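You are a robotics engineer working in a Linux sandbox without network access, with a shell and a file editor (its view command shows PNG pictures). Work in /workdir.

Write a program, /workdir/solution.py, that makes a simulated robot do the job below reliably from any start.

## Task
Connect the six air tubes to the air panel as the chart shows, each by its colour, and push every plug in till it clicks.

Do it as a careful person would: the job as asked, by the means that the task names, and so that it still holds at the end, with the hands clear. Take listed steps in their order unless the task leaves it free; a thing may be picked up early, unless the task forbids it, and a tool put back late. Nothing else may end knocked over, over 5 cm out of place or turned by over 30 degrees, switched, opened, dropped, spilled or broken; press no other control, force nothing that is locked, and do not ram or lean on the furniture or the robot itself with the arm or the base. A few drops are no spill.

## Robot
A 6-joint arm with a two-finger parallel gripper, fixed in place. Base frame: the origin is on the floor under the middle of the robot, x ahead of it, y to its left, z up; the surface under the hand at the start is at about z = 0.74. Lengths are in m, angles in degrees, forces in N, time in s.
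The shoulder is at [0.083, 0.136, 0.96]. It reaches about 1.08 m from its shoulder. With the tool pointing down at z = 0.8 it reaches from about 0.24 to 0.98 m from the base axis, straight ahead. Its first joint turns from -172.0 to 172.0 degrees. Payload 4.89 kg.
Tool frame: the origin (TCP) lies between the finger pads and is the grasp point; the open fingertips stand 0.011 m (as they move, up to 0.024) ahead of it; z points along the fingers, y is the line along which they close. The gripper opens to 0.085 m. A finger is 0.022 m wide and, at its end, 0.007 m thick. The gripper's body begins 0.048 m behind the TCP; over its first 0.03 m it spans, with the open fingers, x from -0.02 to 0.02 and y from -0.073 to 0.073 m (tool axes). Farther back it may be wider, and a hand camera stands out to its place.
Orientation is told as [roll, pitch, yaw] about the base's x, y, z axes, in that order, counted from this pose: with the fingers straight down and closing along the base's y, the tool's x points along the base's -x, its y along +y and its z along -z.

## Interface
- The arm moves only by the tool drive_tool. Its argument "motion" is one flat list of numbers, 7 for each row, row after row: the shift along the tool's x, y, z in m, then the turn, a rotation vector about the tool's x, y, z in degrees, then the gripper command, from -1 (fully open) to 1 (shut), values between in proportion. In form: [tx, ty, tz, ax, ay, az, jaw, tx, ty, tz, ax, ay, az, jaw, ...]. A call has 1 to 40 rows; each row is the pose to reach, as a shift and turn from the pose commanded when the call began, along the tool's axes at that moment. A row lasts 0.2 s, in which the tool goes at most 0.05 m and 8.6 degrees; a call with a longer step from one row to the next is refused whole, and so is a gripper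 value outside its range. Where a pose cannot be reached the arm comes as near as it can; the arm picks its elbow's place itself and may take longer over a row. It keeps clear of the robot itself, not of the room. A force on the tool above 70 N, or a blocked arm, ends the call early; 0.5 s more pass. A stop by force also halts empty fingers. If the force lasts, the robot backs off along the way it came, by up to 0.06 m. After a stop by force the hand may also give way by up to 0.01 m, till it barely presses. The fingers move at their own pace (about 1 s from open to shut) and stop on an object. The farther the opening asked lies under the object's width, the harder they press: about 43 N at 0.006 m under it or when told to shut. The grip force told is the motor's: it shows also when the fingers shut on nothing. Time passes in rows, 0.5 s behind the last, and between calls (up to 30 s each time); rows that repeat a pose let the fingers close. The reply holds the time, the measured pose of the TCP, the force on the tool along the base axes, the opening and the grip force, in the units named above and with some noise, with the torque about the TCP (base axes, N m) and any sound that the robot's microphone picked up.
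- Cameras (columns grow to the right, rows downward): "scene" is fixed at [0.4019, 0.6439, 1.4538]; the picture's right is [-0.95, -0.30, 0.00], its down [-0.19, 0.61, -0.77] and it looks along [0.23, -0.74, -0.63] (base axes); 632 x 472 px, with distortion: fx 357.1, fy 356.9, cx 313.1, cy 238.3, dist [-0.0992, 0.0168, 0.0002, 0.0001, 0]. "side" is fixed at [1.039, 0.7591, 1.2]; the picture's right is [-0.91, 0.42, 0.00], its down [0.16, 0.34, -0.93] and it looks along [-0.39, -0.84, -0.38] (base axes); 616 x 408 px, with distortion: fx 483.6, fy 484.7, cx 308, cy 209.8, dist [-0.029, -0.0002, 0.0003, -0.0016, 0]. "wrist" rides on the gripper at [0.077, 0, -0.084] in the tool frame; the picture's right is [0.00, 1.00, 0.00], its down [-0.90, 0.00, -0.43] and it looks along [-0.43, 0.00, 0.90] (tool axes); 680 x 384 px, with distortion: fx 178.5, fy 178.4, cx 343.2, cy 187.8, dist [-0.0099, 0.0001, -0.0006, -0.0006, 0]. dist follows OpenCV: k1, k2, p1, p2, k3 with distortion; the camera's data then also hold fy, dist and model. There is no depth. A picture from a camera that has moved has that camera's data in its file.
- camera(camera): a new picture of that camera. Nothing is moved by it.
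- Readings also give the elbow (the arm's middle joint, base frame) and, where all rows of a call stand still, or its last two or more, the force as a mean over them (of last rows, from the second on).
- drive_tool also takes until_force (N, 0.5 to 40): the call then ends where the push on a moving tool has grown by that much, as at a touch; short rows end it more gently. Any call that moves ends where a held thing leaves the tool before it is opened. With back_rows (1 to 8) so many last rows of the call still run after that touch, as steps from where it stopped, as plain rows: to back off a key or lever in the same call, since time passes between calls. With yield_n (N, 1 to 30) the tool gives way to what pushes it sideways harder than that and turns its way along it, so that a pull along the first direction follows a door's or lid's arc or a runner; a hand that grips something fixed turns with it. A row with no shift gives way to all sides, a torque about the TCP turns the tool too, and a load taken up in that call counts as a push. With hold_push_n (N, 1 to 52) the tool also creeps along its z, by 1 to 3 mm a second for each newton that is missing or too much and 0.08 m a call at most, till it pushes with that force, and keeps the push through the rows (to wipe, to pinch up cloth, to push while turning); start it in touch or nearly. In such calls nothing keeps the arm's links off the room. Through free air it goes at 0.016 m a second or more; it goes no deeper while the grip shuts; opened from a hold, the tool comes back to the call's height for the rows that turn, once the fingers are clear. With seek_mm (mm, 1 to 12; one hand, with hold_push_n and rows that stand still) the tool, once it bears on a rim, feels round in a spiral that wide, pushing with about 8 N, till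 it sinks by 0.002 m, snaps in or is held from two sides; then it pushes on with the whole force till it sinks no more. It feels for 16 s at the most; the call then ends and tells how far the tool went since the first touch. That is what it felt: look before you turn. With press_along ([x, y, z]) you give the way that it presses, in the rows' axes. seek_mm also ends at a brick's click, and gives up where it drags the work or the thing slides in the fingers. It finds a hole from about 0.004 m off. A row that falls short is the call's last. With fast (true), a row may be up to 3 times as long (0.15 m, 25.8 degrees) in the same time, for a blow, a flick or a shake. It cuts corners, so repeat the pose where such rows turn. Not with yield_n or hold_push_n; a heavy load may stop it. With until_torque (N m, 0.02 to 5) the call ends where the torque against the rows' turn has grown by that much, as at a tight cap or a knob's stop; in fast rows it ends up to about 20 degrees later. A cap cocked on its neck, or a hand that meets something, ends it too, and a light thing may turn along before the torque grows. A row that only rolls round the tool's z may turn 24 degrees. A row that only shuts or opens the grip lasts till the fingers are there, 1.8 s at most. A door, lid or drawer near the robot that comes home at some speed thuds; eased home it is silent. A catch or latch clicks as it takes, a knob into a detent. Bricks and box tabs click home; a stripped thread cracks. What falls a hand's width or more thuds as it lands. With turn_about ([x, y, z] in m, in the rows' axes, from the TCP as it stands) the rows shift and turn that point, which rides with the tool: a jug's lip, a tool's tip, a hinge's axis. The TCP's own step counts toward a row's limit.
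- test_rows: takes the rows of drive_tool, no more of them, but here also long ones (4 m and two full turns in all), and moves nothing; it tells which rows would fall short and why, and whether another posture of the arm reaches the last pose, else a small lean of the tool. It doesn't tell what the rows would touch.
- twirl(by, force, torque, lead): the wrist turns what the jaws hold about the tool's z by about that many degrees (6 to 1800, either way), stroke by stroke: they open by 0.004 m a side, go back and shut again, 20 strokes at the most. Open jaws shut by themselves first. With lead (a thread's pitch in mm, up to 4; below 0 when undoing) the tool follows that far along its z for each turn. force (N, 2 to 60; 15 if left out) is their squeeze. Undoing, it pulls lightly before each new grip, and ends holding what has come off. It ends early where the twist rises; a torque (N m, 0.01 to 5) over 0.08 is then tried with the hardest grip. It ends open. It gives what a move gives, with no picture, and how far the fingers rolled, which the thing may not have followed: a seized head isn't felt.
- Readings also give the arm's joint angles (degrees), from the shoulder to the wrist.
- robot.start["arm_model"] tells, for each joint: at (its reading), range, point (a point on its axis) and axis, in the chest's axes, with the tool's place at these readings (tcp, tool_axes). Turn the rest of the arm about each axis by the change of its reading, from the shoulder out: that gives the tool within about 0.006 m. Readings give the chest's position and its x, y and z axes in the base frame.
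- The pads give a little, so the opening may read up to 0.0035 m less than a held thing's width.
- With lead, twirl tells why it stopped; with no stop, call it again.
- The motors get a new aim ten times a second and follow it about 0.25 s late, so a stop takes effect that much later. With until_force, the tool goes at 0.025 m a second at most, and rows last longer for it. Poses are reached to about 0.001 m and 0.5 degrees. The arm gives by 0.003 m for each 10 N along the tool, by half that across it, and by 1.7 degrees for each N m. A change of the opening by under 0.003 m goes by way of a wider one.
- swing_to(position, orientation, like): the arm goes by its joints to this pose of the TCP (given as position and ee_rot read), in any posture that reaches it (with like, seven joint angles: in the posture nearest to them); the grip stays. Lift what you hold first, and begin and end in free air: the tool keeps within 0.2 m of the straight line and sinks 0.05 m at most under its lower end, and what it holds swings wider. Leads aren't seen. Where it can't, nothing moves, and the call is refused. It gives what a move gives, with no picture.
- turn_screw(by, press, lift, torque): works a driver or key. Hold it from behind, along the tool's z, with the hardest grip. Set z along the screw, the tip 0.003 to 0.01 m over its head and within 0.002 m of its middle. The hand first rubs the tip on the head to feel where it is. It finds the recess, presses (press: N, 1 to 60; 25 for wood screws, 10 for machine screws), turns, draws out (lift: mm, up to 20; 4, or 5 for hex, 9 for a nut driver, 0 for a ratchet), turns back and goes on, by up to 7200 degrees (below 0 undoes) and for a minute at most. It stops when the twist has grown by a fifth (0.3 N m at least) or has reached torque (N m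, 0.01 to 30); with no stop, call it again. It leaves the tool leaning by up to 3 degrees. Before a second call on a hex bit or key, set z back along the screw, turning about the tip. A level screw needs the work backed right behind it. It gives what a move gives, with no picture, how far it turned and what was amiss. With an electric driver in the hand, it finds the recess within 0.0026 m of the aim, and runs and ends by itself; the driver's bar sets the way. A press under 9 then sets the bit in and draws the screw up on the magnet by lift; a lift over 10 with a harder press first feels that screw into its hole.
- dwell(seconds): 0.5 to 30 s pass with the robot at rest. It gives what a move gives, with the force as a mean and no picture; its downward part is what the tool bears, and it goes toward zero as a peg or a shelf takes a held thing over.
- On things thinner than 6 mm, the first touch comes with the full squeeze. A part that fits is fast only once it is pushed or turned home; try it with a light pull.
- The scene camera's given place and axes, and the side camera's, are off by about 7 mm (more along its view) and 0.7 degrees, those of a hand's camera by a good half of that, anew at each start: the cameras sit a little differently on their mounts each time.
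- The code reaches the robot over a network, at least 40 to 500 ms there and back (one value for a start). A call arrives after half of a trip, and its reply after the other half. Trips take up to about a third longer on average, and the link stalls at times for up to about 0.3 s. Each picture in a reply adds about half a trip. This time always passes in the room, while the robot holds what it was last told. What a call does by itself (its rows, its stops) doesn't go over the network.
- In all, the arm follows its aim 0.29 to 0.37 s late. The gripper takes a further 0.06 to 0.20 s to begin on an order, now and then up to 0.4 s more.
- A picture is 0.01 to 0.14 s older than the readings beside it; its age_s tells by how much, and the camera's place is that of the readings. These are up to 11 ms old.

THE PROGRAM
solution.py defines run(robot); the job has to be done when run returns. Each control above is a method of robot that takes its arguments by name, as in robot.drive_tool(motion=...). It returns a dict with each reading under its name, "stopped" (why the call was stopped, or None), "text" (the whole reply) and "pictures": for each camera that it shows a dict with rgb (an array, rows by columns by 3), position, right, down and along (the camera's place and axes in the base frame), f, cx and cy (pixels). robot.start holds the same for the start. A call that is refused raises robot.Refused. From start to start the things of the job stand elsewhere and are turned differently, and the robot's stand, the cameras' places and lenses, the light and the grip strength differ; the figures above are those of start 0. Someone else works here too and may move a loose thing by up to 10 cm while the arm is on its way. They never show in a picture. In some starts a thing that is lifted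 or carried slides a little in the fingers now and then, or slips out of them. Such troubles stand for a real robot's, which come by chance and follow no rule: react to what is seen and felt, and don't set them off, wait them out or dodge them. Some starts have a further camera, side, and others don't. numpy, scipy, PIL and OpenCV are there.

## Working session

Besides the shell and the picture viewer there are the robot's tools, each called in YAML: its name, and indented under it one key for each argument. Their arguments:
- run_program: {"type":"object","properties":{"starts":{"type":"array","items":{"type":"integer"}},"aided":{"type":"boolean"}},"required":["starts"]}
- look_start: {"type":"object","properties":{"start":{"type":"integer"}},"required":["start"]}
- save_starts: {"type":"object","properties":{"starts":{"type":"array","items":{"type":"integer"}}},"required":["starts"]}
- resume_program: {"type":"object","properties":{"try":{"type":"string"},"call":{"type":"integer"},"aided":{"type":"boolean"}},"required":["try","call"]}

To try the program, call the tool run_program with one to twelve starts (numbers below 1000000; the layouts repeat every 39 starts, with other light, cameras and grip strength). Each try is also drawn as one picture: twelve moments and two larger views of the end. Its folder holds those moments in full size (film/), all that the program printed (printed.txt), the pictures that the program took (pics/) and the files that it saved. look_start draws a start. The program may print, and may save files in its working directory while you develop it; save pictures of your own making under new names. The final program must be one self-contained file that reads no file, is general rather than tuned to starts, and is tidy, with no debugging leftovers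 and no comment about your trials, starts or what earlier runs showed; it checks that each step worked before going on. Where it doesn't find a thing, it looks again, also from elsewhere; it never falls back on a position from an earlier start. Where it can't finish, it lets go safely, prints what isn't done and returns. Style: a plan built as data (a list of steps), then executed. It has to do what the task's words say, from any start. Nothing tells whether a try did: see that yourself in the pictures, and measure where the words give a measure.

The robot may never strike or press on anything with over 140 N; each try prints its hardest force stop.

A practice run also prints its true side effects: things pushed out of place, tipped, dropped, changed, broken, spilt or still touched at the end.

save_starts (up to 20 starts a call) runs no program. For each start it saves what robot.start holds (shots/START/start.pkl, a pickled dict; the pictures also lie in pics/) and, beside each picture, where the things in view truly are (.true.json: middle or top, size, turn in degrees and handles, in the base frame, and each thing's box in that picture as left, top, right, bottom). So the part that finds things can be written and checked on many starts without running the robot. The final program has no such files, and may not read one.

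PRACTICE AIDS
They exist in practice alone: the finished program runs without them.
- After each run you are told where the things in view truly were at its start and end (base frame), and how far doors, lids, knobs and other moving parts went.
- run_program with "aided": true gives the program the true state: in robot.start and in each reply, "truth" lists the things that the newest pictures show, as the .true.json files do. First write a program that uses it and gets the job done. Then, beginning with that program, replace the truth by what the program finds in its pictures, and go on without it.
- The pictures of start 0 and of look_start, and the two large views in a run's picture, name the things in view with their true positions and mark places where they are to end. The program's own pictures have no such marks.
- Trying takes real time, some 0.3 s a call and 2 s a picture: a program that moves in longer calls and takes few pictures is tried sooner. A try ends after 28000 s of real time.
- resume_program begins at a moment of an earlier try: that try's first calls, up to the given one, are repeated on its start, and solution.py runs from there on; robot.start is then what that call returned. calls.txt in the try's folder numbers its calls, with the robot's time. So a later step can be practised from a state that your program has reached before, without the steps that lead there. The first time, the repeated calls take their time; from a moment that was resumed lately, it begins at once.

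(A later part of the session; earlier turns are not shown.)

```bash
cd /workdir; cat dev/p1.py
```

```text
"""Connects the six air tubes to the air panel as its chart shows."""
from collections import namedtuple
from contextlib import suppress
from itertools import product

import cv2
import numpy as np
from scipy.optimize import least_squares
from scipy.sparse.csgraph import connected_components
from scipy.spatial import cKDTree
from scipy.spatial.transform import Rotation

# The panel: each port's place along the row, to the left of its middle as one faces it (m).
PORTS = {
    "REGULATOR OUT": 0.3, "PRESS DOWN": 0.2225, "PRESS UP": 0.1675,
    "VALVE P": 0.0875, "VALVE A": 0.0525, "VALVE B": 0.0175,
    "VALVE C": -0.0175, "VALVE D": -0.0525, "VALVE E": -0.0875,
    "FLAP FOLD": -0.1675, "FLAP BACK": -0.2225, "EJECTOR AIR": -0.3,
}
# The chart: each tube's left and right port.
CHART = {
    "black": ("REGULATOR OUT", "VALVE P"),
    "blue": ("PRESS DOWN", "VALVE B"),
    "white": ("PRESS UP", "VALVE A"),
    "red": ("VALVE E", "FLAP FOLD"),
    "green": ("VALVE C", "FLAP BACK"),
    "yellow": ("VALVE D", "EJECTOR AIR"),
}
ROW = np.array(list(PORTS.values()))
TABLE_Z = 0.74
TABLE_DEPTH = 0.273  # from the panel's face to the table's edge
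PORT_HEIGHT = 0.035
RING_RADII = (0.005, 0.010)

UP = np.array([0.0, 0.0, 1.0])
TOOL_DOWN = np.diag([-1.0, 1.0, -1.0])
FULL_OPENING = 0.085


class Trouble(Exception):
    """A step did not work."""


# ---------------------------------------------------------------- geometry

def unit(v):
    return v / np.linalg.norm(v, axis=-1, keepdims=True)


def heading(yaw):
    return np.array([np.cos(np.radians(yaw)), np.sin(np.radians(yaw)), 0.0])


def yaw_of(v):
    return np.degrees(np.arctan2(v[1], v[0]))


def wrap(angle, about=0.0):
    return (angle - about + 180.0) % 360.0 - 180.0 + about


def tool_axes(angles):
    return Rotation.from_euler("xyz", angles, degrees=True).as_matrix() @ TOOL_DOWN


class Panel:
    """The panel's frame: `middle` of the row of ports, `inward` through its face, `left` along it."""

    def __init__(self, middle, yaw):
        self.middle, self.yaw = np.array(middle, float), yaw
        self.inward, self.left = heading(yaw), heading(yaw + 90)
        self.table_z = self.middle[2] - PORT_HEIGHT

    def point(self, left, front, height):
        """The point so far to the left, in front of the face and over the table."""
        left, front, height = (np.asarray(v, float)[..., None] for v in (left, front, height))
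        return self.middle + left * self.left - front * self.inward + (height - PORT_HEIGHT) * UP

    def local(self, point):
        d = np.asarray(point) - self.middle
        return np.stack([d @ self.left, -d @ self.inward, d[..., 2] + PORT_HEIGHT], -1)

    def port(self, name):
        return self.point(PORTS[name], 0.0, PORT_HEIGHT)


class View:
    """A picture and its camera; `mount` corrects the camera's given place and axes."""

    def __init__(self, picture, mount=np.zeros(6)):
        self.picture, self.rgb = picture, picture["rgb"]
        a, _, b = np.linalg.svd(np.array([picture[k] for k in ("right", "down", "along")], float).T)
        self.origin = np.array(picture["position"], float) + a @ b @ mount[:3]
        self.axes = a @ b @ Rotation.from_rotvec(mount[3:]).as_matrix()
        self.focal = np.array([picture["f"], picture.get("fy", picture["f"])])
        self.centre = np.array([picture["cx"], picture["cy"]])
        self.dist = np.array(picture.get("dist", np.zeros(5)), float)

    def project(self, points):
        """Pixels of points; those behind or far beside the camera land outside the picture."""
        kind = np.asarray(points).dtype
        q = (points - self.origin.astype(kind)) @ self.axes.astype(kind)
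        depth = np.maximum(q[..., 2], 1e-3)
        x, y = q[..., 0] / depth, q[..., 1] / depth
        k1, k2, p1, p2, k3 = self.dist.astype(kind)
        r = np.minimum(x * x + y * y, 5.5)
        gain = 1 + r * (k1 + r * (k2 + r * k3))
        u = x * gain + 2 * p1 * x * y + p2 * r + 2 * p2 * np.minimum(x * x, r)
        v = y * gain + 2 * p2 * x * y + p1 * r + 2 * p1 * np.minimum(y * y, r)
        return np.stack([u, v], -1) * self.focal.astype(kind) + self.centre.astype(kind)

    def rays(self, pixels):
        flat = (np.reshape(pixels, (-1, 1, 2)).astype(float) - self.centre) / self.focal
        flat = cv2.undistortPoints(flat, np.eye(3), self.dist).reshape(-1, 2)
        return unit(np.c_[flat, np.ones(len(flat))] @ self.axes.T)

    def sample(self, image, points, outside=0.0):
        """The image's values where a 2-D array of points is seen."""
        pixels = np.clip(self.project(points), -99, 9999).astype(np.float32)
        return cv2.remap(image, pixels[..., 0], pixels[..., 1], cv2.INTER_LINEAR,
                         borderMode=cv2.BORDER_CONSTANT, borderValue=(outside,) * 4)

    def pick(self, image, points):
        """The image's pixels in which a list of points is seen; 0 outside the picture."""
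        column, row = np.rint(np.clip(self.project(points), -1, 9999)).astype(np.int32).T
        inside = (column >= 0) & (column < image.shape[1]) & (row >= 0) & (row < image.shape[0])
        values = np.zeros((len(points),) + image.shape[2:], image.dtype)
        values[inside] = image[row[inside], column[inside]]
        return values


# ---------------------------------------------------------------- the arm

class Arm:
    """Moves the tool. Poses are a position and [roll, pitch, yaw], with the yaw counted on past 180."""

    def __init__(self, robot):
        self.robot, self.model = robot, robot.start["arm_model"]
        self.opening = FULL_OPENING
        self.mount = np.zeros(6)
        self.angles = np.zeros(3)
        self.sounds = []
        self.read(robot.start)
        self.chest = np.array(robot.start["chest position"])
        self.chest_axes = np.array(robot.start["chest axes"]).T

    def read(self, reply):
        self.stopped = reply.get("stopped") or ""
        self.sounds.append(str(reply.get("heard") or ""))
        self.position = np.array(reply["position"], float)
        self.angles = wrap(np.array(reply["ee_rot"], float), self.angles)
        self.axes = tool_axes(self.angles)
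        self.force = np.array(reply.get("mean force", reply["force"]), float)
        self.width = reply["grip_width"]

    def heard(self, sound, since=0):
        """How many calls since that mark (a length of `sounds`) brought this sound."""
        return sum(sound in text for text in self.sounds[since:])

    def reaches(self, position, angles):
        """Whether the joints take this pose with room to spare (inverse kinematics on the arm's model)."""
        model = self.model
        target = (position - self.chest) @ self.chest_axes
        goal = self.chest_axes.T @ tool_axes(angles)
        axes, points, rest = (np.array(model[k], float) for k in ("axis", "point", "at"))
        low, high = np.array(model["range"], float).T
        spare = np.where(high > low, 4.0, 0.0)
        spare[3] = 16.0
        joints = np.array([yaw_of(target) - 12, 35.0, 0.0, 80.0, 115.0, 90.0, 0.0])
        joints[6] = joints[0] - angles[2]
        for _ in range(25):
            turn, shift, lines = np.eye(3), np.zeros(3), []
            steps = Rotation.from_rotvec(axes * np.radians(joints - rest)[:, None]).as_matrix()
            for axis, point, step in zip(axes, points, steps):
                lines.append((turn @ axis, turn @ point + shift))
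                turn, shift = turn @ step, shift + turn @ (point - step @ point)
            tcp = turn @ model["tcp"] + shift
            twist = Rotation.from_matrix(goal @ (turn @ np.transpose(model["tool_axes"])).T).as_rotvec()
            error = np.r_[target - tcp, 0.3 * twist]
            if np.linalg.norm(error) < 5e-4:
                return True
            spin, through = np.array(lines).transpose(1, 0, 2)
            jacobian = np.c_[np.cross(spin, tcp - through), 0.3 * spin].T
            change = np.linalg.solve(jacobian.T @ jacobian + 1e-4 * np.eye(7), jacobian.T @ error)
            joints = np.clip(joints + np.clip(np.degrees(change), -20, 20), low + spare, high - spare)
        return False

    def drive(self, poses, **options):
        """Runs one row for each pose, in as many calls as that takes; False if it was stopped."""
        jaw = float(np.clip(1 - 2 * self.opening / FULL_OPENING, -1, 1))
        origin, axes = self.position, self.axes
        for first in range(0, len(poses), 40):
            rows = []
            for position, angles in poses[first:first + 40]:
                turn = Rotation.from_matrix(axes.T @ tool_axes(angles)).as_rotvec(degrees=True)
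                rows += [*(position - origin) @ axes, *turn, jaw]
            try:
                reply = self.robot.drive_tool(motion=[float(v) for v in rows], **options)
            except self.robot.Refused as refusal:
                raise Trouble(f"a move was refused: {refusal}") from refusal
            origin, axes, self.angles = position, tool_axes(angles), np.array(angles, float)
            self.read(reply)
            if self.stopped:
                return False
        return True

    def follow(self, waypoints, step=0.04, turn=7.5, rest=1, **options):
        """Goes through the waypoints in straight lines and stays `rest` rows at the last."""
        poses = [(self.position, self.angles)]
        for position, angles in waypoints:
            start, begin = poses[-1]
            swing = np.asarray(angles) - begin
            degrees = np.hypot(swing[1], abs(swing[0]) + abs(swing[2]))
            count = max(1, int(np.ceil(max(np.linalg.norm(position - start) / step, degrees / turn))))
            poses += [(start + (position - start) * k / count, begin + swing * k / count)
                      for k in range(1, count + 1)]
        return self.drive(poses[1:] + poses[-1:] * rest, **options)

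    def move(self, position, angles=None, **options):
        return self.follow([(position, self.angles if angles is None else angles)], **options)

    def shift(self, by, **options):
        return self.move(self.position + by, **options)

    def grip(self, opening):
        self.opening = opening
        self.drive([(self.position, self.angles)])

    def look(self):
        reply = self.robot.camera(camera="wrist")
        self.sounds.append(str(reply.get("heard") or ""))
        return View(reply["pictures"]["wrist"], self.mount)

    def look_from(self, position, angles):
        """A picture from this pose, or from the nearest place towards the robot that the arm reaches."""
        position = np.array(position, float)
        while not self.reaches(position, angles) and np.hypot(*position[:2]) > 0.45:
            position -= 0.02 * heading(yaw_of(position))
        self.move(position, angles, rest=2)
        return self.look()


# ---------------------------------------------------------------- finding the panel

def balanced(rgb):
    """The picture without its colour cast; most of the room is grey."""
    image = rgb.astype(np.float32)
    pixels = image[::4, ::4].reshape(-1, 3)
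    grey = np.median(pixels[(pixels.min(1) > 40) & (pixels.max(1) < 250)], axis=0)
    return image * (grey.mean() / grey).astype(np.float32)


def blueness(rgb):
    image = balanced(rgb)
    return np.clip(image[..., 2] - image[..., 0], 0, None)


def floor_plan(middle, half, cell, z):
    """A square of points at height z."""
    y, x = np.meshgrid(*[np.arange(-half, half, cell)] * 2, indexing="ij")
    return np.stack([middle[0] + x, middle[1] + y, np.full_like(x, z)], -1)


def guess_panel(views):
    """A rough panel from where the pictures agree on the red, green and yellow tubes before it."""
    grid = floor_plan((0.3, 0.0), 1.0, 0.004, TABLE_Z + 0.005)
    votes = np.zeros(grid.shape[:2] + (3,))
    for view in views:
        r, g, b = np.moveaxis(balanced(view.rgb), -1, 0)
        tints = np.stack([r - np.maximum(g, b), g - np.maximum(r, b), np.minimum(r, g) - b], -1)
        strong = (tints > np.array([0.4, 0.2, 0.3]) * (np.maximum(r, g) + 25)[..., None]).astype(np.float32)
        votes += cv2.dilate(view.sample(strong, grid), np.ones((7, 7))) > 0.3
    votes[np.hypot(grid[..., 0], grid[..., 1]) > 1.15] = 0
    weight = (votes >= max(1, min(2, votes.max()))).sum(-1).astype(np.float32)
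    if weight.sum() < 50:
        return None
    crowd = cv2.GaussianBlur(weight, (0, 0), 25)
    peak = grid[np.unravel_index(crowd.argmax(), crowd.shape)]
    points = grid[(weight > 0) & (np.linalg.norm(grid - peak, axis=-1) < 0.35)]
    middle = points.mean(0)
    across = np.r_[np.linalg.eigh(np.cov(points[:, :2].T))[1][:, 0], 0.0]
    across *= np.sign(across @ middle)
    return Panel(np.r_[middle[:2], TABLE_Z + PORT_HEIGHT] + 0.11 * across, yaw_of(across))


def match_panel(view, guess):
    """The panel whose row of blue rings fits the picture best, and how many rings are seen there."""
    cell, blue = 0.003, blueness(view.rgb)
    front, left = np.meshgrid(np.arange(-0.3, 0.3, cell), np.arange(-0.6, 0.6, cell), indexing="ij")
    best = (-1.0, None)
    for yaw in guess.yaw + np.arange(-60, 60.1, 1.0):
        frame = Panel(guess.middle, yaw)
        plan = cv2.blur(view.sample(blue, frame.point(left, front, PORT_HEIGHT)), (3, 3))
        spots = np.clip((plan - np.maximum(np.roll(plan, 6, 1), np.roll(plan, -6, 1))) / 15, 0, 1)
        score = cv2.blur(sum(np.roll(spots, -round(u / cell), 1) for u in ROW), (2, 2), anchor=(0, 0))
        at = np.unravel_index(score.argmax(), score.shape)
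        if score[at] > best[0]:
            best = (score[at], Panel(frame.point(left[at] + cell / 2, front[at] + cell / 2, PORT_HEIGHT), yaw))
    return best[1], best[0]


def find_rings(view, panel, reach):
    """(port number, pixel) of each whole ring that is seen within `reach` of where it should be."""
    cell, blue, found = 0.0005, blueness(view.rgb), []
    radius = cell * np.hypot(*np.mgrid[-27:28, -27:28])
    pattern = cv2.GaussianBlur(((radius > RING_RADII[0]) & (radius < RING_RADII[1])).astype(np.float32), (0, 0), 2)
    span = round(reach / cell)
    up, left = cell * np.mgrid[-27 - span:28 + span, -27 - span:28 + span]
    for number, u in enumerate(ROW):
        ray = panel.point(u, 0, PORT_HEIGHT) - view.origin
        if ray @ panel.inward < 0.33 * np.linalg.norm(ray):
            continue
        patch = view.sample(blue, panel.point(u + left, 0, PORT_HEIGHT + up))
        match = cv2.matchTemplate(patch, pattern, cv2.TM_CCOEFF_NORMED)
        i, j = np.unravel_index(match.argmax(), match.shape)
        if match[i, j] < 0.72 or patch.max() < 15 or not (0 < i < 2 * span and 0 < j < 2 * span):
            continue
        di, dj = ((a - c) / (2 * (a - 2 * b + c)) for a, b, c in (match[i - 1:i + 2, j], match[i, j - 1:j + 2]))
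        centre = panel.point(u + (j + dj - span) * cell, 0, PORT_HEIGHT + (i + di - span) * cell)
        found.append((number, view.project(centre)))
    return found


def fit_panel(pictures, panel, mount, reach):
    """Fits the panel and the hand camera's mount to the rings; also gives each ring's error in pixels."""
    rings = [find_rings(View(picture, mount), panel, reach) for picture in pictures]
    seen = [(picture, *map(np.array, zip(*found))) for picture, found in zip(pictures, rings) if found]
    if not seen:
        raise Trouble("no ports are seen")
    usual = np.r_[np.zeros(6), TABLE_Z + PORT_HEIGHT]
    spread = np.array([0.006, 0.006, 0.008, 0.01, 0.01, 0.01, 0.01])

    def errors(x):
        ports = Panel(x[6:9], x[9]).point(ROW, 0, PORT_HEIGHT)
        pixels = [(View(picture, x[:6]).project(ports[numbers]) - at).ravel() for picture, numbers, at in seen]
        return np.concatenate(pixels + [0.2 * (np.r_[x[:6], x[8]] - usual) / spread])

    fit = least_squares(errors, np.r_[mount, panel.middle, panel.yaw], loss="soft_l1", f_scale=0.3,
                        x_scale=[1e-3] * 9 + [0.1])
    return Panel(fit.x[6:9], fit.x[9]), fit.x[:6], np.hypot(*fit.fun[:-7].reshape(-1, 2).T)


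def locate_panel(arm, views):
    """Finds the panel to a centimetre, looking from more places if the first doesn't show it."""
    high = max(arm.position[2], TABLE_Z + 0.34)
    bearings = [0, -45, 45, -90, 90]
    places = [(0, 0.22, 0), (0.12, 0.25, -20), (-0.12, 0.25, 20), (0, 0.3, 45), (0, 0.3, -45)]
    while bearings and places:
        guess = guess_panel(views)
        if guess is None:
            bearing = bearings.pop(0)
            views.append(arm.look_from(0.5 * heading(bearing) + high * UP, (0, 0, bearing)))
            continue
        left, front, turn = places.pop(0)
        spot, angles = guess.point(left, front, 0.2), (0, -5, guess.yaw + turn)
        arm.move(np.r_[spot[:2], max(arm.position[2], spot[2])], angles, rest=0)
        views.append(arm.look_from(spot, angles))
        panel, rings = match_panel(views[-1], guess)
        if rings >= 7.0:
            return panel
    raise Trouble("the panel is not seen")


def calibrate(arm, panel):
    """Measures the panel and the hand camera's mount together, from views at many angles."""
    # left, front, height, roll, pitch, turn
    stations = [(0.0, 0.13, 0.13, 0, -30, 0), (0.17, 0.1, 0.13, 15, -20, 35), (0.2, 0.09, 0.12, 0, 0, -30),
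                (0.05, 0.15, 0.13, 0, 0, -80), (-0.2, 0.1, 0.13, -15, -20, -35), (-0.2, 0.09, 0.12, 0, 0, 30),
                (-0.05, 0.15, 0.13, 0, 0, 80)]
    pictures = []
    for extra in (0.0, 0.03, -0.03):
        for left, front, height, roll, pitch, turn in stations:
            view = arm.look_from(panel.point(left + extra, front, height), (roll, pitch, panel.yaw + turn))
            pictures.append(view.picture)
            panel, arm.mount, errors = fit_panel(pictures, panel, arm.mount, 0.016)
        for reach in (0.006, 0.003):
            panel, arm.mount, errors = fit_panel(pictures, panel, arm.mount, reach)
        if (errors < 0.6).sum() >= 28 and np.median(errors) < 0.4:
            return panel
    raise Trouble("the ports can't be measured")
```

```bash
cd /workdir; cat dev/p2.py
```

```text
# ---------------------------------------------------------------- seeing the tubes

COLOURS = list(CHART)
TUBE_RADIUS, SLEEVE_RADIUS, TIP_END = 0.003, 0.007, 0.025
SEATED = 0.013  # from the panel's face to the middle of a seated plug's sleeve
LOOK_OPENING = 0.024
# What the hand camera sees of the gripper: the fingers and the body, in tool axes, one side of each.
GRIPPER_OUTLINES = [[(0.013, 0.022, 0.027), (0.013, 0.026, -0.02), (-0.013, 0.024, 0.027)],
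                    [(0.016, 0.03, -0.012), (0.021, 0.062, -0.05), (0.02, 0.07, -0.075)]]
# How well a plug in plain view fits the pattern; black and white stand out less from the table.
CLEAR_FIT = {"black": 0.75, "white": 0.72, "blue": 0.87, "red": 0.87, "green": 0.87, "yellow": 0.87}

# A plug or a stretch of tube: its middle, the way to the tip and how well it fits the pictures.
Piece = namedtuple("Piece", "colour centre axis fit")


def ramp(value, low, high):
    return np.clip((value - low) / (high - low), 0, 1)


def disc(size):
    return cv2.getStructuringElement(cv2.MORPH_ELLIPSE, (int(size) | 1,) * 2)


class Sight:
    """A hand camera's picture as maps (0 to 255): how much each pixel is of each tube's colour."""

    def __init__(self, view, panel, tool_position, tool_axes_now):
        self.view, self.panel, self.layers = view, panel, {}
        raw = view.rgb.astype(np.float32)
        self.open = np.full(raw.shape[:2], 255, np.uint8)
        for outline in GRIPPER_OUTLINES:
            corners = np.r_[outline, np.multiply(outline, (1, -1, 1))] @ tool_axes_now.T + tool_position
            cv2.fillConvexPoly(self.open, cv2.convexHull(view.project(corners).astype(np.int32)), 0)
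        left, front = np.meshgrid(np.arange(-0.4, 0.4, 0.005), np.arange(0.02, 0.23, 0.005))
        table = view.sample(np.dstack([view.rgb, self.open]), panel.point(left, front, 0)).reshape(-1, 4)
        table = table[table[:, 3] == 255, :3]
        table = np.median(table if len(table) > 50 else raw.reshape(-1, 3), axis=0).astype(np.float32) + 1
        r, g, b = cv2.split(raw / table)
        most, least = np.maximum(np.maximum(r, g), b), np.minimum(np.minimum(r, g), b)
        sleeve = min(2 * SLEEVE_RADIUS * view.focal[0] / max(view.origin[2] - panel.table_z, 0.05), 20)
        ground = cv2.medianBlur(np.uint8(np.clip(g, 0.3, 2.0) * 100), int(4 * sleeve) | 1).astype(np.float32) / 100
        light = np.minimum(ground, cv2.morphologyEx(most, cv2.MORPH_CLOSE, disc(2.4 * sleeve))) + 0.02
        dim = np.maximum(np.minimum(cv2.dilate(ground, disc(3 * sleeve)), 1.08), ground)
        dim = np.maximum(dim, cv2.morphologyEx(least, cv2.MORPH_OPEN, disc(2.4 * sleeve)))
        full = np.maximum(np.minimum(1.45 * dim, 255 / table.max()), dim + 0.1)
        matt = cv2.morphologyEx(most, cv2.MORPH_OPEN, disc(0.4 * sleeve))
        maps = {
            "red": ramp((r - np.maximum(g, b)) / (most + 0.3), 0.12, 0.38),
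            "green": ramp((g - np.maximum(r, b)) / (most + 0.3), 0.06, 0.24),
            "blue": ramp(np.minimum(b - r, 4 * (b - g)) / (most + 0.3), 0.15, 0.45),
            "yellow": ramp(np.minimum(np.minimum(r, g) - b, 3 * (g - 0.55 * r)) / (most + 0.3), 0.12, 0.36),
            "white": ramp((least - dim) / (full - dim), 0.1, 0.7) * ramp(least / (most + 0.01), 0.7, 0.82),
            "black": ramp(matt / light, 0.75, 0.45) * ramp(most - least, 0.3, 0.15),
        }
        self.maps = np.dstack([np.uint8(maps[colour] * self.open) for colour in COLOURS])
        self.empty = np.uint8((self.maps.max(-1) < 64) & (self.open > 0))

    def layer(self, colour):
        """This colour's map, that of all other colours, and where the gripper hides nothing."""
        if colour not in self.layers:
            k = COLOURS.index(colour)
            self.layers[colour] = np.dstack([self.maps[..., k], np.delete(self.maps, k, -1).max(-1), self.open])
        return self.layers[colour]

    def overlooks(self, point):
        """Whether the camera has the table, or the shade below its edge, behind this point."""
        return self.panel.local(point)[1] < TABLE_DEPTH or self.panel.local(self.view.origin)[1] > 0.2


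def plug_pattern():
    """Spots on and round a plug's outline: along, across (mm), the radius that lengthens them
    in a slanting view, and a weight that is positive where the plug's colour has to be."""
    spots = [(s, t, 0, 1.0) for s in (-10, -3.5, 3.5, 10) for t in (-6, -4, 0, 4, 6)]
    spots += [(s, t, 0, -1.0) for s in (-10, -3.5, 3.5, 10) for t in (-10, -8, 8, 10)]
    for end in (-1, 1):
        spots += [(12 * end, t, 5.4 * end, 1.0) for t in (-4.5, 4.5)]
        spots += [(s * end, t, 5.4 * end, -1.0) for s in (14, 16) for t in (-4.5, 4.5)]
    spots += [(s, 0, 7, -1.0) for s in (16, 21)] + [(s, 0, 3, -2.0) for s in (30, 35, 40)] + [(-16, 0, -6, -1.0)]
    spots += [(-s, t, -5, 1.2) for s in (22, 27, 32) for t in (-1.5, 1.5)]
    spots += [(-s, t, -5, -0.7) for s in (22, 27, 32) for t in (-6, 6)]
    along, across, bulge, weight = np.array(spots, np.float32).T
    weight = np.where(weight > 0, weight / weight[weight > 0].sum(), weight / -weight[weight < 0].sum())
    return along / 1000, across / 1000, bulge / 1000, weight


PLUG_PATTERN = plug_pattern()


def best_sights(sights, point, count=6):
    """The nearest sights that show this point."""
    showing = [sight for sight in sights if sight.overlooks(point) and sight.view.pick(sight.open, point[None])[0]]
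    return sorted(showing, key=lambda sight: np.linalg.norm(sight.view.origin - point))[:count]


def plug_fit(sights, colour, centres, axes):
    """How well plugs at these places fit the pictures (about 1 for a clear plug, 0 for nothing there)."""
    along, across, bulge, weight = PLUG_PATTERN
    centres, axes = centres.astype(np.float32), axes.astype(np.float32)
    total, trust, count = (np.zeros(len(centres)) for _ in range(3))
    for sight in sights:
        ray = centres - sight.view.origin.astype(np.float32)
        distance = np.linalg.norm(ray, axis=1)
        side = np.cross(axes, ray / distance[:, None])
        sine = np.maximum(np.linalg.norm(side, axis=1), 0.2)
        stretch = along + bulge * np.sqrt(np.maximum(1 / sine ** 2 - 1, 0))[:, None]
        points = centres[:, None] + stretch[..., None] * axes[:, None]
        points += across[:, None] * (side / sine[:, None])[:, None]
        own, other, seen = np.moveaxis(sight.view.sample(sight.layer(colour), points) / np.float32(255), -1, 0)
        own = own + 0.35 * other * (1 - own) * (weight > 0)
        visible = ramp(seen.mean(1), 0.85, 1.0) * ramp(sine, 0.35, 0.55)
        share = visible * (sine / distance) ** 2
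        total, trust, count = total + share * (own @ weight), trust + share, count + visible
    return total / (trust + 1e-9) * ramp(count, 0, 1.5) / CLEAR_FIT[colour]


def refine_plug(sights, panel, plug, reach=0.004, swing=0.25):
    """The best fitting plug near this one; it is likelier to lie flat on the table than just off it."""
    random = np.random.default_rng(0)
    centre, axis = plug.centre, plug.axis
    sights = best_sights(sights, centre)
    for scale in 0.72 ** np.arange(9):
        centres = centre + reach * scale * random.normal(size=(160, 3))
        axes = unit(axis + swing * scale * random.normal(size=(160, 3)))
        centres[0], axes[0] = centre, axis
        lift = centres[:, 2] - panel.table_z - SLEEVE_RADIUS
        afloat = np.minimum(np.hypot(lift / 0.006, axes[:, 2] / 0.25), 1)
        value = plug_fit(sights, plug.colour, centres, axes) - 0.02 * afloat
        best = np.argsort(-value)[:10]
        centre, axis = centres[best].mean(0), unit(axes[best].mean(0))
    return Piece(plug.colour, centre, axis, plug_fit(sights, plug.colour, centre[None], axis[None])[0])


def carve(sights, panel, points):
    """For each colour, those of the points at which every picture shows it, or another tube before it."""
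    middle = points.mean(0)
    sights = sorted((sight for sight in sights if sight.overlooks(middle)),
                    key=lambda sight: np.linalg.norm(sight.view.origin - middle))
    for sight in sights:
        points = points[sight.view.pick(sight.empty, points) == 0]
    count, votes = np.zeros((len(points), 1)), np.zeros((len(points), len(COLOURS)))
    for sight in sights:
        count[:, 0] += sight.view.pick(sight.open, points) > 0
        votes += sight.view.pick(sight.maps, points) > 100
    share = 0.6 + 0.2 * ramp(points[:, 2:] - panel.table_z, 0.02, 0.05)
    return [points[there] for there in ((votes >= 3) & (votes >= share * count)).T]


def supported(panel, cloud, gap):
    """The cloud without specks and without the parts that rest on nothing."""
    if not len(cloud):
        return cloud
    tree = cKDTree(cloud)
    _, part = connected_components(tree.sparse_distance_matrix(tree, gap, output_type="coo_matrix"))
    left, front, height = panel.local(cloud).T
    in_line = (abs(height - PORT_HEIGHT) < 0.004) & (abs(left[:, None] - ROW).min(1) < 0.004)
    on_table = (height < 0.018) & (front < TABLE_DEPTH - 0.008)
    resting = np.bincount(part, on_table | (in_line & (abs(front - 0.04) < 0.008))) > 0
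    return cloud[(resting & (np.bincount(part) >= 12))[part]]


def spread_spots(cloud, spacing, most):
    """The points of a cloud that have most others round them, apart from each other."""
    if not len(cloud):
        return []
    crowd = cKDTree(cloud).query_ball_point(cloud, SLEEVE_RADIUS + 0.001, return_length=True)
    spots = []
    while crowd.max() > 0 and len(spots) < most:
        spots.append(cloud[crowd.argmax()])
        crowd[np.linalg.norm(cloud - spots[-1], axis=1) < spacing] = 0
    return spots


class Scene:
    """The tubes as a set of pictures shows them: a cloud of lattice points for each colour."""

    def __init__(self, sights, panel, lefts, fronts, cell, whole):
        self.sights, self.panel, self.voxel, self.found = sights, panel, 1.25 * cell ** 3, {}
        lefts, fronts = np.arange(*lefts, cell), np.arange(max(fronts[0], 0.006), fronts[1], cell)
        zones = [(fronts[fronts < TABLE_DEPTH], np.arange(0.001, 0.08, 1.25 * cell)),
                 (fronts[fronts >= TABLE_DEPTH], np.arange(-0.075, 0.05, 1.25 * cell))]
        blocks = [carve(sights, panel, panel.point(*np.meshgrid(lefts[first:first + 25], *zone)).reshape(-1, 3).astype(np.float32))
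                  for zone in zones if len(zone[0]) for first in range(0, len(lefts), 25)]
        clouds = [np.concatenate(parts).astype(float) for parts in zip(*blocks)]
        self.clouds = {colour: supported(panel, cloud, 0.009) if whole else cloud
                       for colour, cloud in zip(COLOURS, clouds)}

    def others(self, colour):
        return np.concatenate([cloud for name, cloud in self.clouds.items() if name != colour])

    def plugs(self, colour):
        """The plugs of this colour that aren't in a port, the best seen first."""
        if colour not in self.found:
            yaw, pitch = np.radians(np.mgrid[0:360:12, -54:55:18].reshape(2, -1))
            axes = np.tile(np.c_[np.cos(yaw) * np.cos(pitch), np.sin(yaw) * np.cos(pitch), np.sin(pitch)], (3, 1))
            slides = np.repeat([-0.005, 0, 0.005], len(yaw))[:, None] * axes
            guesses = []
            for spot in spread_spots(self.clouds[colour], 0.02, 12):
                value = plug_fit(best_sights(self.sights, spot, 4), colour, spot + slides, axes) - 0.05 * abs(axes[:, 2])
                best = value.argmax()
                guesses.append(Piece(colour, spot + slides[best], axes[best], value[best]))
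            guesses = sorted((guess for guess in guesses if not self.at_port(guess)), key=lambda guess: -guess.fit)
            found = [refine_plug(self.sights, self.panel, guess) for guess in guesses[:4] if guess.fit > 0.35]
            self.found[colour] = plugs = []
            for plug in sorted(found, key=lambda plug: -plug.fit):
                apart = all(np.linalg.norm(plug.centre - other.centre) > 0.03 for other in plugs)
                if plug.fit > 0.6 and apart and not self.at_port(plug):
                    plugs.append(plug)
        return self.found[colour]

    def at_port(self, plug):
        left, front, height = self.panel.local(plug.centre)
        return front < 0.012 or (front < 0.035 and abs(height - PORT_HEIGHT) < 0.008 and abs(ROW - left).min() < 0.008)

    def stretches(self, colour):
        """Short straight stretches of this tube; their axes point either way along it."""
        cloud, found = self.clouds[colour], []
        for spot in spread_spots(cloud, 0.012, 60):
            near = cloud[np.linalg.norm((cloud - spot) * (1, 1, 0.7), axis=1) < 0.018]
            if len(near) >= 12:
                sizes, axes = np.linalg.eigh(np.cov((near * (1, 1, 0.5)).T))
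                if sizes[2] > max(5 * sizes[1], 0.008 ** 2):
                    found.append(Piece(colour, near.mean(0), unit(axes[:, 2] * (1, 1, 2)), 1.0))
        return found

    def in_port(self, colour, port):
        """How surely (0 to 1) a tube of this colour comes straight out of this port."""
        points = self.panel.point(PORTS[port], np.r_[0.01:0.024:0.003, 0.036:0.056:0.003], PORT_HEIGHT)
        shown = []
        for sight in best_sights(self.sights, points[0]):
            own, _, seen = sight.view.sample(sight.layer(colour), points[None])[0].T
            if seen.min() == 255:
                shown.append(ramp(own / 255, 0.1, 0.5).mean())
        return float(np.median(shown)) if len(shown) > 1 else 0.0


def sight_from(arm, panel, position, angles):
    view = arm.look_from(position, angles)
    return Sight(view, panel, arm.position, arm.axes)


def survey(arm, panel):
    """The whole table before the panel, from a row of places at its edge and one over the ports."""
    stations = [(left, 0.2, 0.185, -4, 0) for left in np.linspace(0.38, -0.42, 5)]
    stations += [(left, 0.03, 0.166, 0, -90) for left in np.linspace(-0.45, 0.35, 5)]
    here = panel.local(arm.position)[0]
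    first = int(np.argmin([abs(left - here) for left, *_ in stations[:5]]))
    arm.opening = LOOK_OPENING
    sights = [sight_from(arm, panel, panel.point(left, front, height), (0, pitch, panel.yaw + turn))
              for left, front, height, pitch, turn in stations[first:] + stations[:first]]
    return Scene(sights, panel, (-0.6, 0.5), (0.0, 0.38), 0.0025, whole=True)


def inspect(arm, panel, spot, turn):
    """What lies round this spot, from four near places with the tool turned so far from facing the panel."""
    left, front, height = panel.local(spot)
    yaw = panel.yaw + (turn if front < TABLE_DEPTH - 0.02 else 0)
    arm.opening, sights = LOOK_OPENING, []
    for along, across in ((-0.02, 0.085), (0.11, 0.0), (-0.02, -0.085), (-0.005, 0.0)):
        place = panel.local(spot + along * heading(yaw) + across * heading(yaw + 90))
        place = panel.point(place[0], max(place[1], 0.025), max(0.115 if front < TABLE_DEPTH else 0.09, height + 0.075))
        sights.append(sight_from(arm, panel, place, (0, 0, yaw)))
    return Scene(sights, panel, (left - 0.05, left + 0.05), (front - 0.05, front + 0.05), 0.0015, whole=False)
```

```bash
cd /workdir; sed -n 1,420p dev/p3.py
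```

```text
# ---------------------------------------------------------------- taking hold

FINGER_END = 0.0236  # from the TCP to the tips of nearly shut fingers
CARRY_HEIGHT = 0.075
SNAG_FORCE = 6.0  # well under the pull that takes a plug out of its port

# A way to take a piece: its radius, the (opening, slide along it) to choose from,
# where it then lies in tool axes, and the widths that the shut fingers may read.
Grip = namedtuple("Grip", "radius choices hold widths")
SLEEVE_GRIP = Grip(SLEEVE_RADIUS, ((0.022, 0), (0.0185, 0), (0.0185, 0.004), (0.0185, -0.004)),
                   (-0.005, 0.0, 0.0175), (0.011, 0.0165))
TUBE_GRIP = Grip(TUBE_RADIUS, ((0.02, 0), (0.014, 0)), (0.0, 0.0, 0.014), (0.003, 0.0165))
# Roll about the piece, lean along it and twist against it (degrees), from the best to the worst.
TILTS = [(0, 0, 0), (10, 0, 0), (-10, 0, 0), (0, -12, 0), (0, 0, 10), (0, 0, -10), (10, -12, 0), (-10, -12, 0),
         (18, 0, 0), (-18, 0, 0), (0, -22, 0), (28, 0, 0), (-28, 0, 0), (12, -22, 0), (-12, -22, 0)]

# `turn` is the piece's heading from facing the panel; the tool's is `flip` (0 or half a turn) more.
Grasp = namedtuple("Grasp", "cost piece grip position angles opening hold lean turn flip")


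def hand_angles(yaw, pitch=0.0, roll=0.0, lean=0.0, outer=Rotation.identity()):
    """The tool's angles round a piece of that yaw and pitch; `outer` turns both once more."""
    turn = outer * Rotation.from_euler("xyz", (roll, pitch, yaw), degrees=True)
    angles = (turn * Rotation.from_euler("y", lean, degrees=True)).as_euler("xyz", degrees=True)
    return wrap(angles, np.array([0.0, 0.0, yaw]))


def hand_points(opening):
    """Points on the outside of the gripper and its camera, in tool axes; the first nine are at the tips."""
    half = opening / 2
    sections = [(FINGER_END, 0.011, half + 0.007), (-0.012, 0.012, half + 0.018), (-0.03, 0.018, half + 0.036),
                (-0.05, 0.02, 0.065), (-0.08, 0.04, 0.068), (-0.14, 0.05, 0.05), (-0.2, 0.06, 0.06)]
    points = [(i * x, j * y, z) for z, x, y in sections for i in (-1, 0, 1) for j in (-1, 0, 1)]
    points += [(x, y, z) for x in (0.05, 0.105) for y in (-0.045, 0.045) for z in (-0.06, -0.11)]
    return np.array(points + [(-0.085, y, z) for y in (-0.03, 0.03) for z in (-0.07, -0.13)])


def clear_of_panel(panel, position, angles, opening):
    left, front, height = panel.local(position + hand_points(opening) @ tool_axes(angles).T).T
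    base = (abs(left) < 0.365) & (front < 0.006) & (height < 0.012)
    blocks = (abs(left) < 0.345) & (front < 0.004) & (height < 0.062)
    knobs = (abs(abs(left) - 0.3) < 0.035) & (front < -0.015) & (height < 0.088)
    chart = (abs(left) < 0.33) & (front < -0.09) & (height < 0.3)
    return not (base | blocks | knobs | chart).any()


def settled(panel, piece, radius):
    """The piece's middle and pitch, mended by what the table allows."""
    pitch, (left, front, height) = -np.degrees(np.arcsin(piece.axis[2])), panel.local(piece.centre)
    if front < TABLE_DEPTH - 0.005:
        if height < radius + 0.0015 and abs(pitch) < 3.5:
            return panel.point(left, front, radius), 0.0
        height = max(height, radius + 0.012 * abs(piece.axis[2]) - 0.0005)
    return panel.point(left, front, height), pitch


def plan_grasp(arm, scene, piece, grip, turns, flip=0):
    """The best way to take this piece, with its heading counted as one of these turns, or None."""
    panel, grasps = scene.panel, []
    centre, pitch = settled(panel, piece, grip.radius)
    others = scene.others(piece.colour)
    others = others[np.linalg.norm(others - centre, axis=1) < 0.08]
    for turn, (roll, lean, twist) in product(turns, TILTS):
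        angles = hand_angles(panel.yaw + turn + twist + flip, -pitch if flip else pitch, roll, lean)
        axes = tool_axes(angles)
        for opening, slide in grip.choices:
            opening += 0.0004 * abs(twist)
            hold = np.add(grip.hold, (slide, 0, 0))
            _, front, height = panel.local(centre + (hand_points(opening)[:9] - hold) @ axes.T).T
            hold[2] += max(0, (0.0003 - height[front < TABLE_DEPTH + 0.002].min(initial=1)) / -axes[2, 2])
            position = centre - axes @ hold
            x, y, z = ((others - position) @ axes).T
            hit = (abs(x) < 0.012) & (abs(y) < opening / 2 + 0.007 + 0.4 * np.maximum(-z, 0)) & (z < FINGER_END - 0.002)
            cost = np.sum(np.minimum(FINGER_END - z[hit], 0.012)) * scene.voxel * 2e9
            cost += 0.06 * (abs(roll) + abs(lean)) + 0.15 * abs(twist) + 0.15 * (opening < 0.019) + 60 * abs(slide)
            cost += 400 * max(0, hold[2] - 0.0175)
            if hold[2] < FINGER_END - 0.0018:
                grasps.append(Grasp(cost, piece, grip, position, angles, opening, hold, lean, turn + twist, flip))
    for grasp in sorted(grasps, key=lambda grasp: grasp.cost):
        pose = grasp.position, grasp.angles
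        if clear_of_panel(panel, *pose, grasp.opening) and arm.reaches(*pose):
            return grasp
    return None


def check_held(arm, grasp):
    if not grasp.grip.widths[0] < arm.width < grasp.grip.widths[1]:
        raise Trouble(f"the fingers, {1000 * arm.width:.0f} mm apart, don't hold the {grasp.piece.colour} tube as meant")


def pick(arm, panel, grasp):
    """Takes the piece; the grasp that is returned tells where it lies in the fingers."""
    position, angles, down = grasp.position, grasp.angles, tool_axes(grasp.angles)[:, 2]
    arm.opening = grasp.opening
    over = position - 0.02 * down + 0.04 * UP
    arm.follow([(np.r_[over[:2], max(over[2], panel.table_z + 0.115)], angles), (over, angles)], step=0.03, rest=2)
    arm.move(position - 0.02 * down, angles, step=0.005, until_force=SNAG_FORCE, rest=2)
    if np.linalg.norm(position - 0.02 * down - arm.position) > 0.006:
        raise Trouble(f"the way down to the {grasp.piece.colour} tube is barred")
    arm.move(position, angles, step=0.002, until_force=8, rest=2)
    short = (position - arm.position) @ arm.axes
    arm.grip(0.0)
    check_held(arm, grasp)
    return grasp._replace(hold=grasp.hold + short * (1, 0, 1) + (0, 0, 0.001))


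# ---------------------------------------------------------------- carrying

def tube_length(colour):
    left, right = CHART[colour]
    return PORTS[left] - PORTS[right] + 0.24


def held_place(arm, panel, grasp):
    return panel.local(arm.position + arm.axes @ grasp.hold)


def air_pose(arm, panel, grasp, place, turn, pitch=0):
    """The tool's pose with the held piece at this place; far out the fingers point outward, or it stays nearer."""
    point = panel.point(*place)
    for _ in range(20):
        for tilt in range(0, 31 if place[2] < 0.15 else 51, 10):
            outer = Rotation.from_rotvec(-tilt * heading(yaw_of(point) + 90), degrees=True)
            angles = hand_angles(panel.yaw + turn + grasp.flip, -pitch if grasp.flip else pitch, 0, grasp.lean, outer)
            position = point - tool_axes(angles) @ grasp.hold
            if arm.reaches(position, angles):
                return position, angles
        point -= 0.02 * heading(yaw_of(point))
    raise Trouble(f"the {grasp.piece.colour} tube can't be carried that way")


def level_angles(arm, panel, grasp, place, turn):
    """The tool's angles with the held piece level at this place, rolled as far as the arm needs."""
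    for roll in (0, 8, -8, 16, -16, 24, -24, 30):
        angles = hand_angles(panel.yaw + turn, roll=roll, lean=grasp.lean)
        if arm.reaches(panel.point(*place) - tool_axes(angles) @ grasp.hold, angles):
            return angles
    return None


def carry(arm, panel, grasp, path, gently=False, rest=1):
    """Takes the held piece through a list of (place, turn[, pitch]); `gently` ends it where the tube is caught."""
    options = {"until_force": SNAG_FORCE} if gently else {}
    poses = [air_pose(arm, panel, grasp, *point) for point in path]
    while not arm.follow(poses, step=0.015, turn=6, rest=rest, **options):
        check_held(arm, grasp)
        if "force" in arm.stopped:
            raise Trouble(f"the {grasp.piece.colour} tube is caught")
        gaps = [np.linalg.norm(position - arm.position) for position, _ in poses]
        if len(poses) == 1:
            break
        poses = poses[min(int(np.argmin(gaps)) + 1, len(poses) - 1):]
    check_held(arm, grasp)


def lift_out(arm, panel, grasp, length):
    """Raises the held end till this length of tube behind it is out from among the others."""
    left, front, height = held_place(arm, panel, grasp)
    behind = left - 0.1 * heading(grasp.turn)[1]
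    path = [((left, max(front, 0.05), height + 0.08), grasp.turn), ((behind, 0.5 * front + 0.06, length + 0.03), grasp.turn)]
    carry(arm, panel, grasp, path, gently=True)


def lay_out(arm, panel, grasp, length, head, turn):
    """Lays the hanging tube down in a straight line, on top of the others, till the held end is over `head`."""
    ahead, along = heading(turn)[:2]
    way = np.array([along, -ahead])
    carry(arm, panel, grasp, [((*(head - (length - 0.03) * way), length + 0.03), turn)], rest=5)
    carry(arm, panel, grasp, [((*(head - share * way), 0.09 + share), turn) for share in (0.5 * length, 0.02)]
          + [((*head, CARRY_HEIGHT), turn)])


def clearest(scene, colour, places):
    """Which of these places (left, front) has least of other tubes round it; early ones are preferred."""
    others = scene.panel.local(scene.others(colour))[:, :2]
    crowd = [ramp(np.linalg.norm(others - place, axis=1), 0.04, 0.015).sum() for place in places]
    return int(np.argmin(np.add(crowd, 2 * np.arange(len(places)))))


def set_down(arm, panel, grasp):
    """Lowers the held piece till it rests on something."""
    height = held_place(arm, panel, grasp)[2]
    tips = (arm.position + hand_points(LOOK_OPENING)[:9] @ arm.axes.T)[:, 2].min() - panel.table_z
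    arm.shift(-min(height - grasp.grip.radius, tips - 0.002) * UP, step=0.005, until_force=3)


def let_go(arm, panel):
    """Opens the fingers and takes them up, clear of the tubes."""
    arm.grip(max(0.02, arm.opening, min(arm.width + 0.004, 0.03)))
    arm.move(arm.position - 0.03 * arm.axes[:, 2], step=0.01, rest=0)
    left, front, height = panel.local(arm.position)
    above = panel.point(left, max(front, 0.04), max(height, 0.15))
    arm.move(above - 0.03 * heading(yaw_of(above)) * (not arm.reaches(above, arm.angles)), rest=0)


# ---------------------------------------------------------------- plugging in

def push(arm, panel):
    """Feels for the hole and pushes; True if the plug clicks."""
    mark = len(arm.sounds)
    arm.drive([(arm.position, arm.angles)] * 3, hold_push_n=18, seek_mm=6,
              press_along=[float(v) for v in panel.inward @ arm.axes])
    arm.shift(0.00015 * arm.force, rest=2)
    return arm.heard("snap", mark) > 0


def take_at_port(arm, panel, colour, port, front):
    """Grips the plug that stands in this port squarely by its sleeve."""
    plug = Piece(colour, panel.point(PORTS[port], front, PORT_HEIGHT), panel.inward, 1.0)
    grasp = Grasp(0.0, plug, SLEEVE_GRIP, None, None, 0.019, np.array(SLEEVE_GRIP.hold), 0, 0, 0)
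    angles = level_angles(arm, panel, grasp, (PORTS[port], SEATED - 0.004, PORT_HEIGHT), 0)
    if angles is None:
        raise Trouble(f"{port} is out of reach")
    arm.grip(grasp.opening)
    arm.move(plug.centre - tool_axes(angles) @ grasp.hold, angles, step=0.003, until_force=SNAG_FORCE, rest=2)
    arm.grip(0.0)
    check_held(arm, grasp)
    return grasp


def insert(arm, panel, grasp, port):
    """Pushes the held plug into the port; one that sticks half way is gripped anew, in line with the bore."""
    left = PORTS[port]
    for off in (0.0, 0.004, -0.004):
        angles = level_angles(arm, panel, grasp, (left, SEATED - 0.004, PORT_HEIGHT), 0)
        if angles is None:
            raise Trouble(f"{port} is out of reach")
        position = panel.point(left, TIP_END + 0.009, PORT_HEIGHT + off) - tool_axes(angles) @ grasp.hold
        arm.move(position, angles, step=0.005, until_force=SNAG_FORCE, rest=2)
        if np.linalg.norm(arm.position - position) > 0.005:
            raise Trouble(f"the way to {port} is barred")
        arm.move(position, angles, rest=2)
        check_held(arm, grasp)
        if push(arm, panel):
            return
        check_held(arm, grasp)
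        front = held_place(arm, panel, grasp)[1]
        if SEATED - 0.006 < front < TIP_END - 0.004:
            grasp = take_at_port(arm, panel, grasp.piece.colour, port, max(front, SEATED))
            if push(arm, panel):
                return
        arm.shift(-0.02 * panel.inward, step=0.005)
    raise Trouble(f"the plug doesn't click into {port}")


def holds_fast(arm, panel):
    """Whether the held plug stays in its port under a light pull."""
    start = arm.position
    arm.shift(-0.005 * panel.inward, step=0.0005, until_force=5)
    fast = "force" in arm.stopped
    arm.move(start, step=0.002, until_force=SNAG_FORCE)
    return fast


# ---------------------------------------------------------------- the job

# One plug to put in. `side` is 1 for the left port of its tube and -1 for the right one.
Step = namedtuple("Step", "colour port side")
# The short tubes spring straight, and the wrist can only bend them to the left from there.
# The long ones start at the left, so that their tails lie where the table is widest.
FIRST_SIDE = {"black": 1, "blue": 1, "green": 1, "yellow": 1, "red": -1, "white": -1}
STEPS = {colour: [Step(colour, ports[side < 0], side) for side in (FIRST_SIDE[colour], -FIRST_SIDE[colour])]
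         for colour, ports in CHART.items()}
MOST_TRIES, MOST_TRIES_PER_TUBE = 45, 12
RELAY_COST, FAILURE_COST = 12.0, 7.0


class Job:
    """What is done so far, and the ways to do the next step."""

    def __init__(self, arm, panel):
        self.arm, self.panel = arm, panel
        self.done, self.doubted, self.failures = set(), set(), []
        self.tries = dict.fromkeys(COLOURS, 0)
        self.checked, self.held = len(arm.sounds), None

    def open_steps(self, colour):
        return [step for step in STEPS[colour] if step not in self.done]

    def review(self, scene):
        """Takes back the steps whose plug has left its port, and doubts all if one was heard to but none is seen."""
        gone = {step for step in self.done | self.doubted if scene.in_port(step.colour, step.port) < 0.6
                and inspect(self.arm, self.panel, self.panel.point(PORTS[step.port], 0.03, PORT_HEIGHT), 0)
                .in_port(step.colour, step.port) < 0.6}
        if self.arm.heard("pop", self.checked) and not gone:
            self.doubted |= self.done
        self.checked = len(self.arm.sounds)
        self.doubted -= gone
        self.done -= gone | self.doubted
        for steps in STEPS.values():
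            self.doubted |= {step for step in steps if step not in self.done
                             and scene.in_port(step.colour, step.port) > 0.8}

    def ways(self, scene, step):
        """Grasps that bring this step on, the best first: by a plug, or by the tube to lay it anew."""
        loose = len(self.open_steps(step.colour)) == 2
        found = []
        for plug in scene.plugs(step.colour)[:3]:
            grasp = plan_grasp(self.arm, scene, plug, SLEEVE_GRIP, self.turns(plug, step))
            if grasp:
                found.append(self.rated(grasp, min(grasp.cost, 14) + 30 * max(0, 0.85 - plug.fit)))
        if min([grasp.cost for grasp in found], default=np.inf) > RELAY_COST:
            found += self.tube_ways(scene, step, loose)
        return sorted(found, key=lambda grasp: grasp.cost)

    def turns(self, plug, step):
        """The wrist's turns to take this plug at; a tube that is in at one end has to bend the right way."""
        turn = yaw_of(plug.axis) - self.panel.yaw
        if len(self.open_steps(step.colour)) == 2:
            return sorted({wrap(turn, 30), wrap(turn, -30)})
        return [wrap(turn, 100 * step.side)]

    def tube_ways(self, scene, step, loose):
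        cloud, rated = scene.clouds[step.colour], []
        if not len(cloud):
            return []
        other = CHART[step.colour][step.side > 0]
        root = np.median(cloud, axis=0) if loose else self.panel.port(other)
        for piece in scene.stretches(step.colour):
            away = np.linalg.norm(piece.centre - root)
            if self.panel.local(piece.centre)[1] < TABLE_DEPTH - 0.012 and (loose or away > 0.1):
                rated.append((away, piece._replace(axis=piece.axis * np.sign(piece.axis @ (piece.centre - root)))))
        farthest, found = max([away for away, _ in rated], default=0), []
        for away, piece in sorted(rated, key=lambda pair: -pair[0])[:20]:
            turn = yaw_of(piece.axis) - self.panel.yaw
            turn = wrap(turn, -60 if loose else 100 * step.side)
            grasp = plan_grasp(self.arm, scene, piece, TUBE_GRIP, [turn], -180 * np.sign(turn) * (abs(turn) > 120))
            if grasp:
                found.append(self.rated(grasp, RELAY_COST + grasp.cost - 1 + 30 * (farthest - away)))
        return found

    def rated(self, grasp, cost):
        repeats = sum(np.linalg.norm(grasp.piece.centre - spot) < 0.015 for spot in self.failures)
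        return grasp._replace(cost=cost + FAILURE_COST * repeats)

    def barred(self, scene, step):
        """Whether another tube lies where the plug has to go."""
        left, front, height = self.panel.local(scene.others(step.colour)).T
        return np.sum((abs(left - PORTS[step.port]) < 0.014) & (abs(front - 0.03) < 0.018) & (abs(height - 0.045) < 0.02)) > 8

    def rank(self, scene, colour):
        """The lower, the sooner: a begun tube, then those that may fall off the table or be walled in."""
        steps = self.open_steps(colour)
        if len(steps) == 1 or self.doubted & set(steps):
            return -100 + 20 * self.barred(scene, steps[0]) + 15 * self.tries[colour]
        ways = self.ways(scene, steps[0])
        if not ways:
            return 100
        near, far = np.percentile(self.panel.local(scene.clouds[colour])[:, 1], (4, 96))
        urgency = 10 * far + 8 * ramp(far, 0.2, 0.26) + 6 * ramp(near, 0.05, 0.02)
        return 0.6 * ways[0].cost - urgency + 20 * any(self.barred(scene, step) for step in steps) + self.tries[colour]

    def plan(self, scene):
        """The steps that are still to do, in the order that suits this scene."""
        colours = [c for c in COLOURS if self.open_steps(c) and self.tries[c] < MOST_TRIES_PER_TUBE]
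        begun = [c for c in colours if len(self.open_steps(c)) == 1
                 and self.tries[c] < (2 if self.barred(scene, self.open_steps(c)[0]) else 6)]
        order = begun + sorted(set(colours) - set(begun), key=COLOURS.index if begun else lambda c: self.rank(scene, c))
        return [step for colour in order for step in sorted(self.open_steps(colour), key=lambda s: s not in self.doubted)]

    def attempt(self, scene, step):
        """One try at a step; whatever comes of it, the hand ends empty and clear."""
        self.tries[step.colour] += 1
        self.held = grasp = None
        try:
            if step in self.doubted:
                self.press_home(step)
            else:
                grasp = next(iter(self.ways(scene, step)), None)
                if grasp is None:
                    raise Trouble(f"no way is seen to take the {step.colour} tube")
                (self.connect if grasp.grip is SLEEVE_GRIP else self.lay_anew)(scene, step, grasp)
        except Trouble as trouble:
            print(f"{step.port}: {trouble}")
            if grasp:
                self.failures.append(grasp.piece.centre)
            if self.held and self.arm.width > self.held[0].grip.widths[0]:
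                self.put_back(scene, *self.held)
        let_go(self.arm, self.panel)

    def take(self, grasp):
        """Picks the piece up and notes where it can go back to."""
        grasp = pick(self.arm, self.panel, grasp)
        self.held = grasp, held_place(self.arm, self.panel, grasp)[:2], grasp.turn
        return grasp

    def put_back(self, scene, grasp, place, turn):
        """Sets the held piece down near this place, where it is easy to take again."""
        arm, panel = self.arm, self.panel
        shifts = [(0, 0), (0.03, 0), (-0.03, 0), (0, 0.03), (0, -0.03), (0.06, 0), (-0.06, 0)]
        places = [np.clip(place + shift, (-0.55, 0.07), (0.41, 0.22)) for shift in shifts]
        left, front, height = held_place(arm, panel, grasp)
        path = [((left, max(front, 0.06), max(height, CARRY_HEIGHT)), arm.angles[2] - panel.yaw - grasp.flip),
                ((*places[clearest(scene, grasp.piece.colour, places)], CARRY_HEIGHT), turn)]
        with suppress(Trouble):
            carry(arm, panel, grasp, path, gently=True)
        set_down(arm, panel, grasp)

    def connect(self, scene, step, grasp):
        """Takes a plug and puts it in. A tube's first plug draws it out and lays it on top of the others."""
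        arm, panel, port, side = self.arm, self.panel, PORTS[step.port], step.side
        near = inspect(arm, panel, grasp.piece.centre, grasp.turn)
        plug = refine_plug(near.sights, panel, grasp.piece, 0.003, 0.15)
        grasp = plan_grasp(arm, near, plug, SLEEVE_GRIP, self.turns(plug, step))
        if plug.fit < 0.65 or grasp is None:
            raise Trouble(f"the {step.colour} plug isn't there to be taken")
        grasp = self.take(grasp)
        left, front, _ = held_place(arm, panel, grasp)
        if len(self.open_steps(step.colour)) == 2:
            lift_out(arm, panel, grasp, tube_length(step.colour))
            head = np.array([port + 0.05 * side, 0.14])
            lay_out(arm, panel, grasp, tube_length(step.colour), head, 97 * side)
            self.held = grasp, head, 97 * side
            path = [((port + 0.04 * side, 0.085, CARRY_HEIGHT), 45 * side)]
        else:
            bow = 0.08 * side * ramp(abs(grasp.turn), 90, 180)
            path = [((left, max(front, 0.045), CARRY_HEIGHT), grasp.turn),
                    ((0.5 * (left + port) + bow, 0.5 * front + 0.04, CARRY_HEIGHT), 0.5 * grasp.turn)]
```

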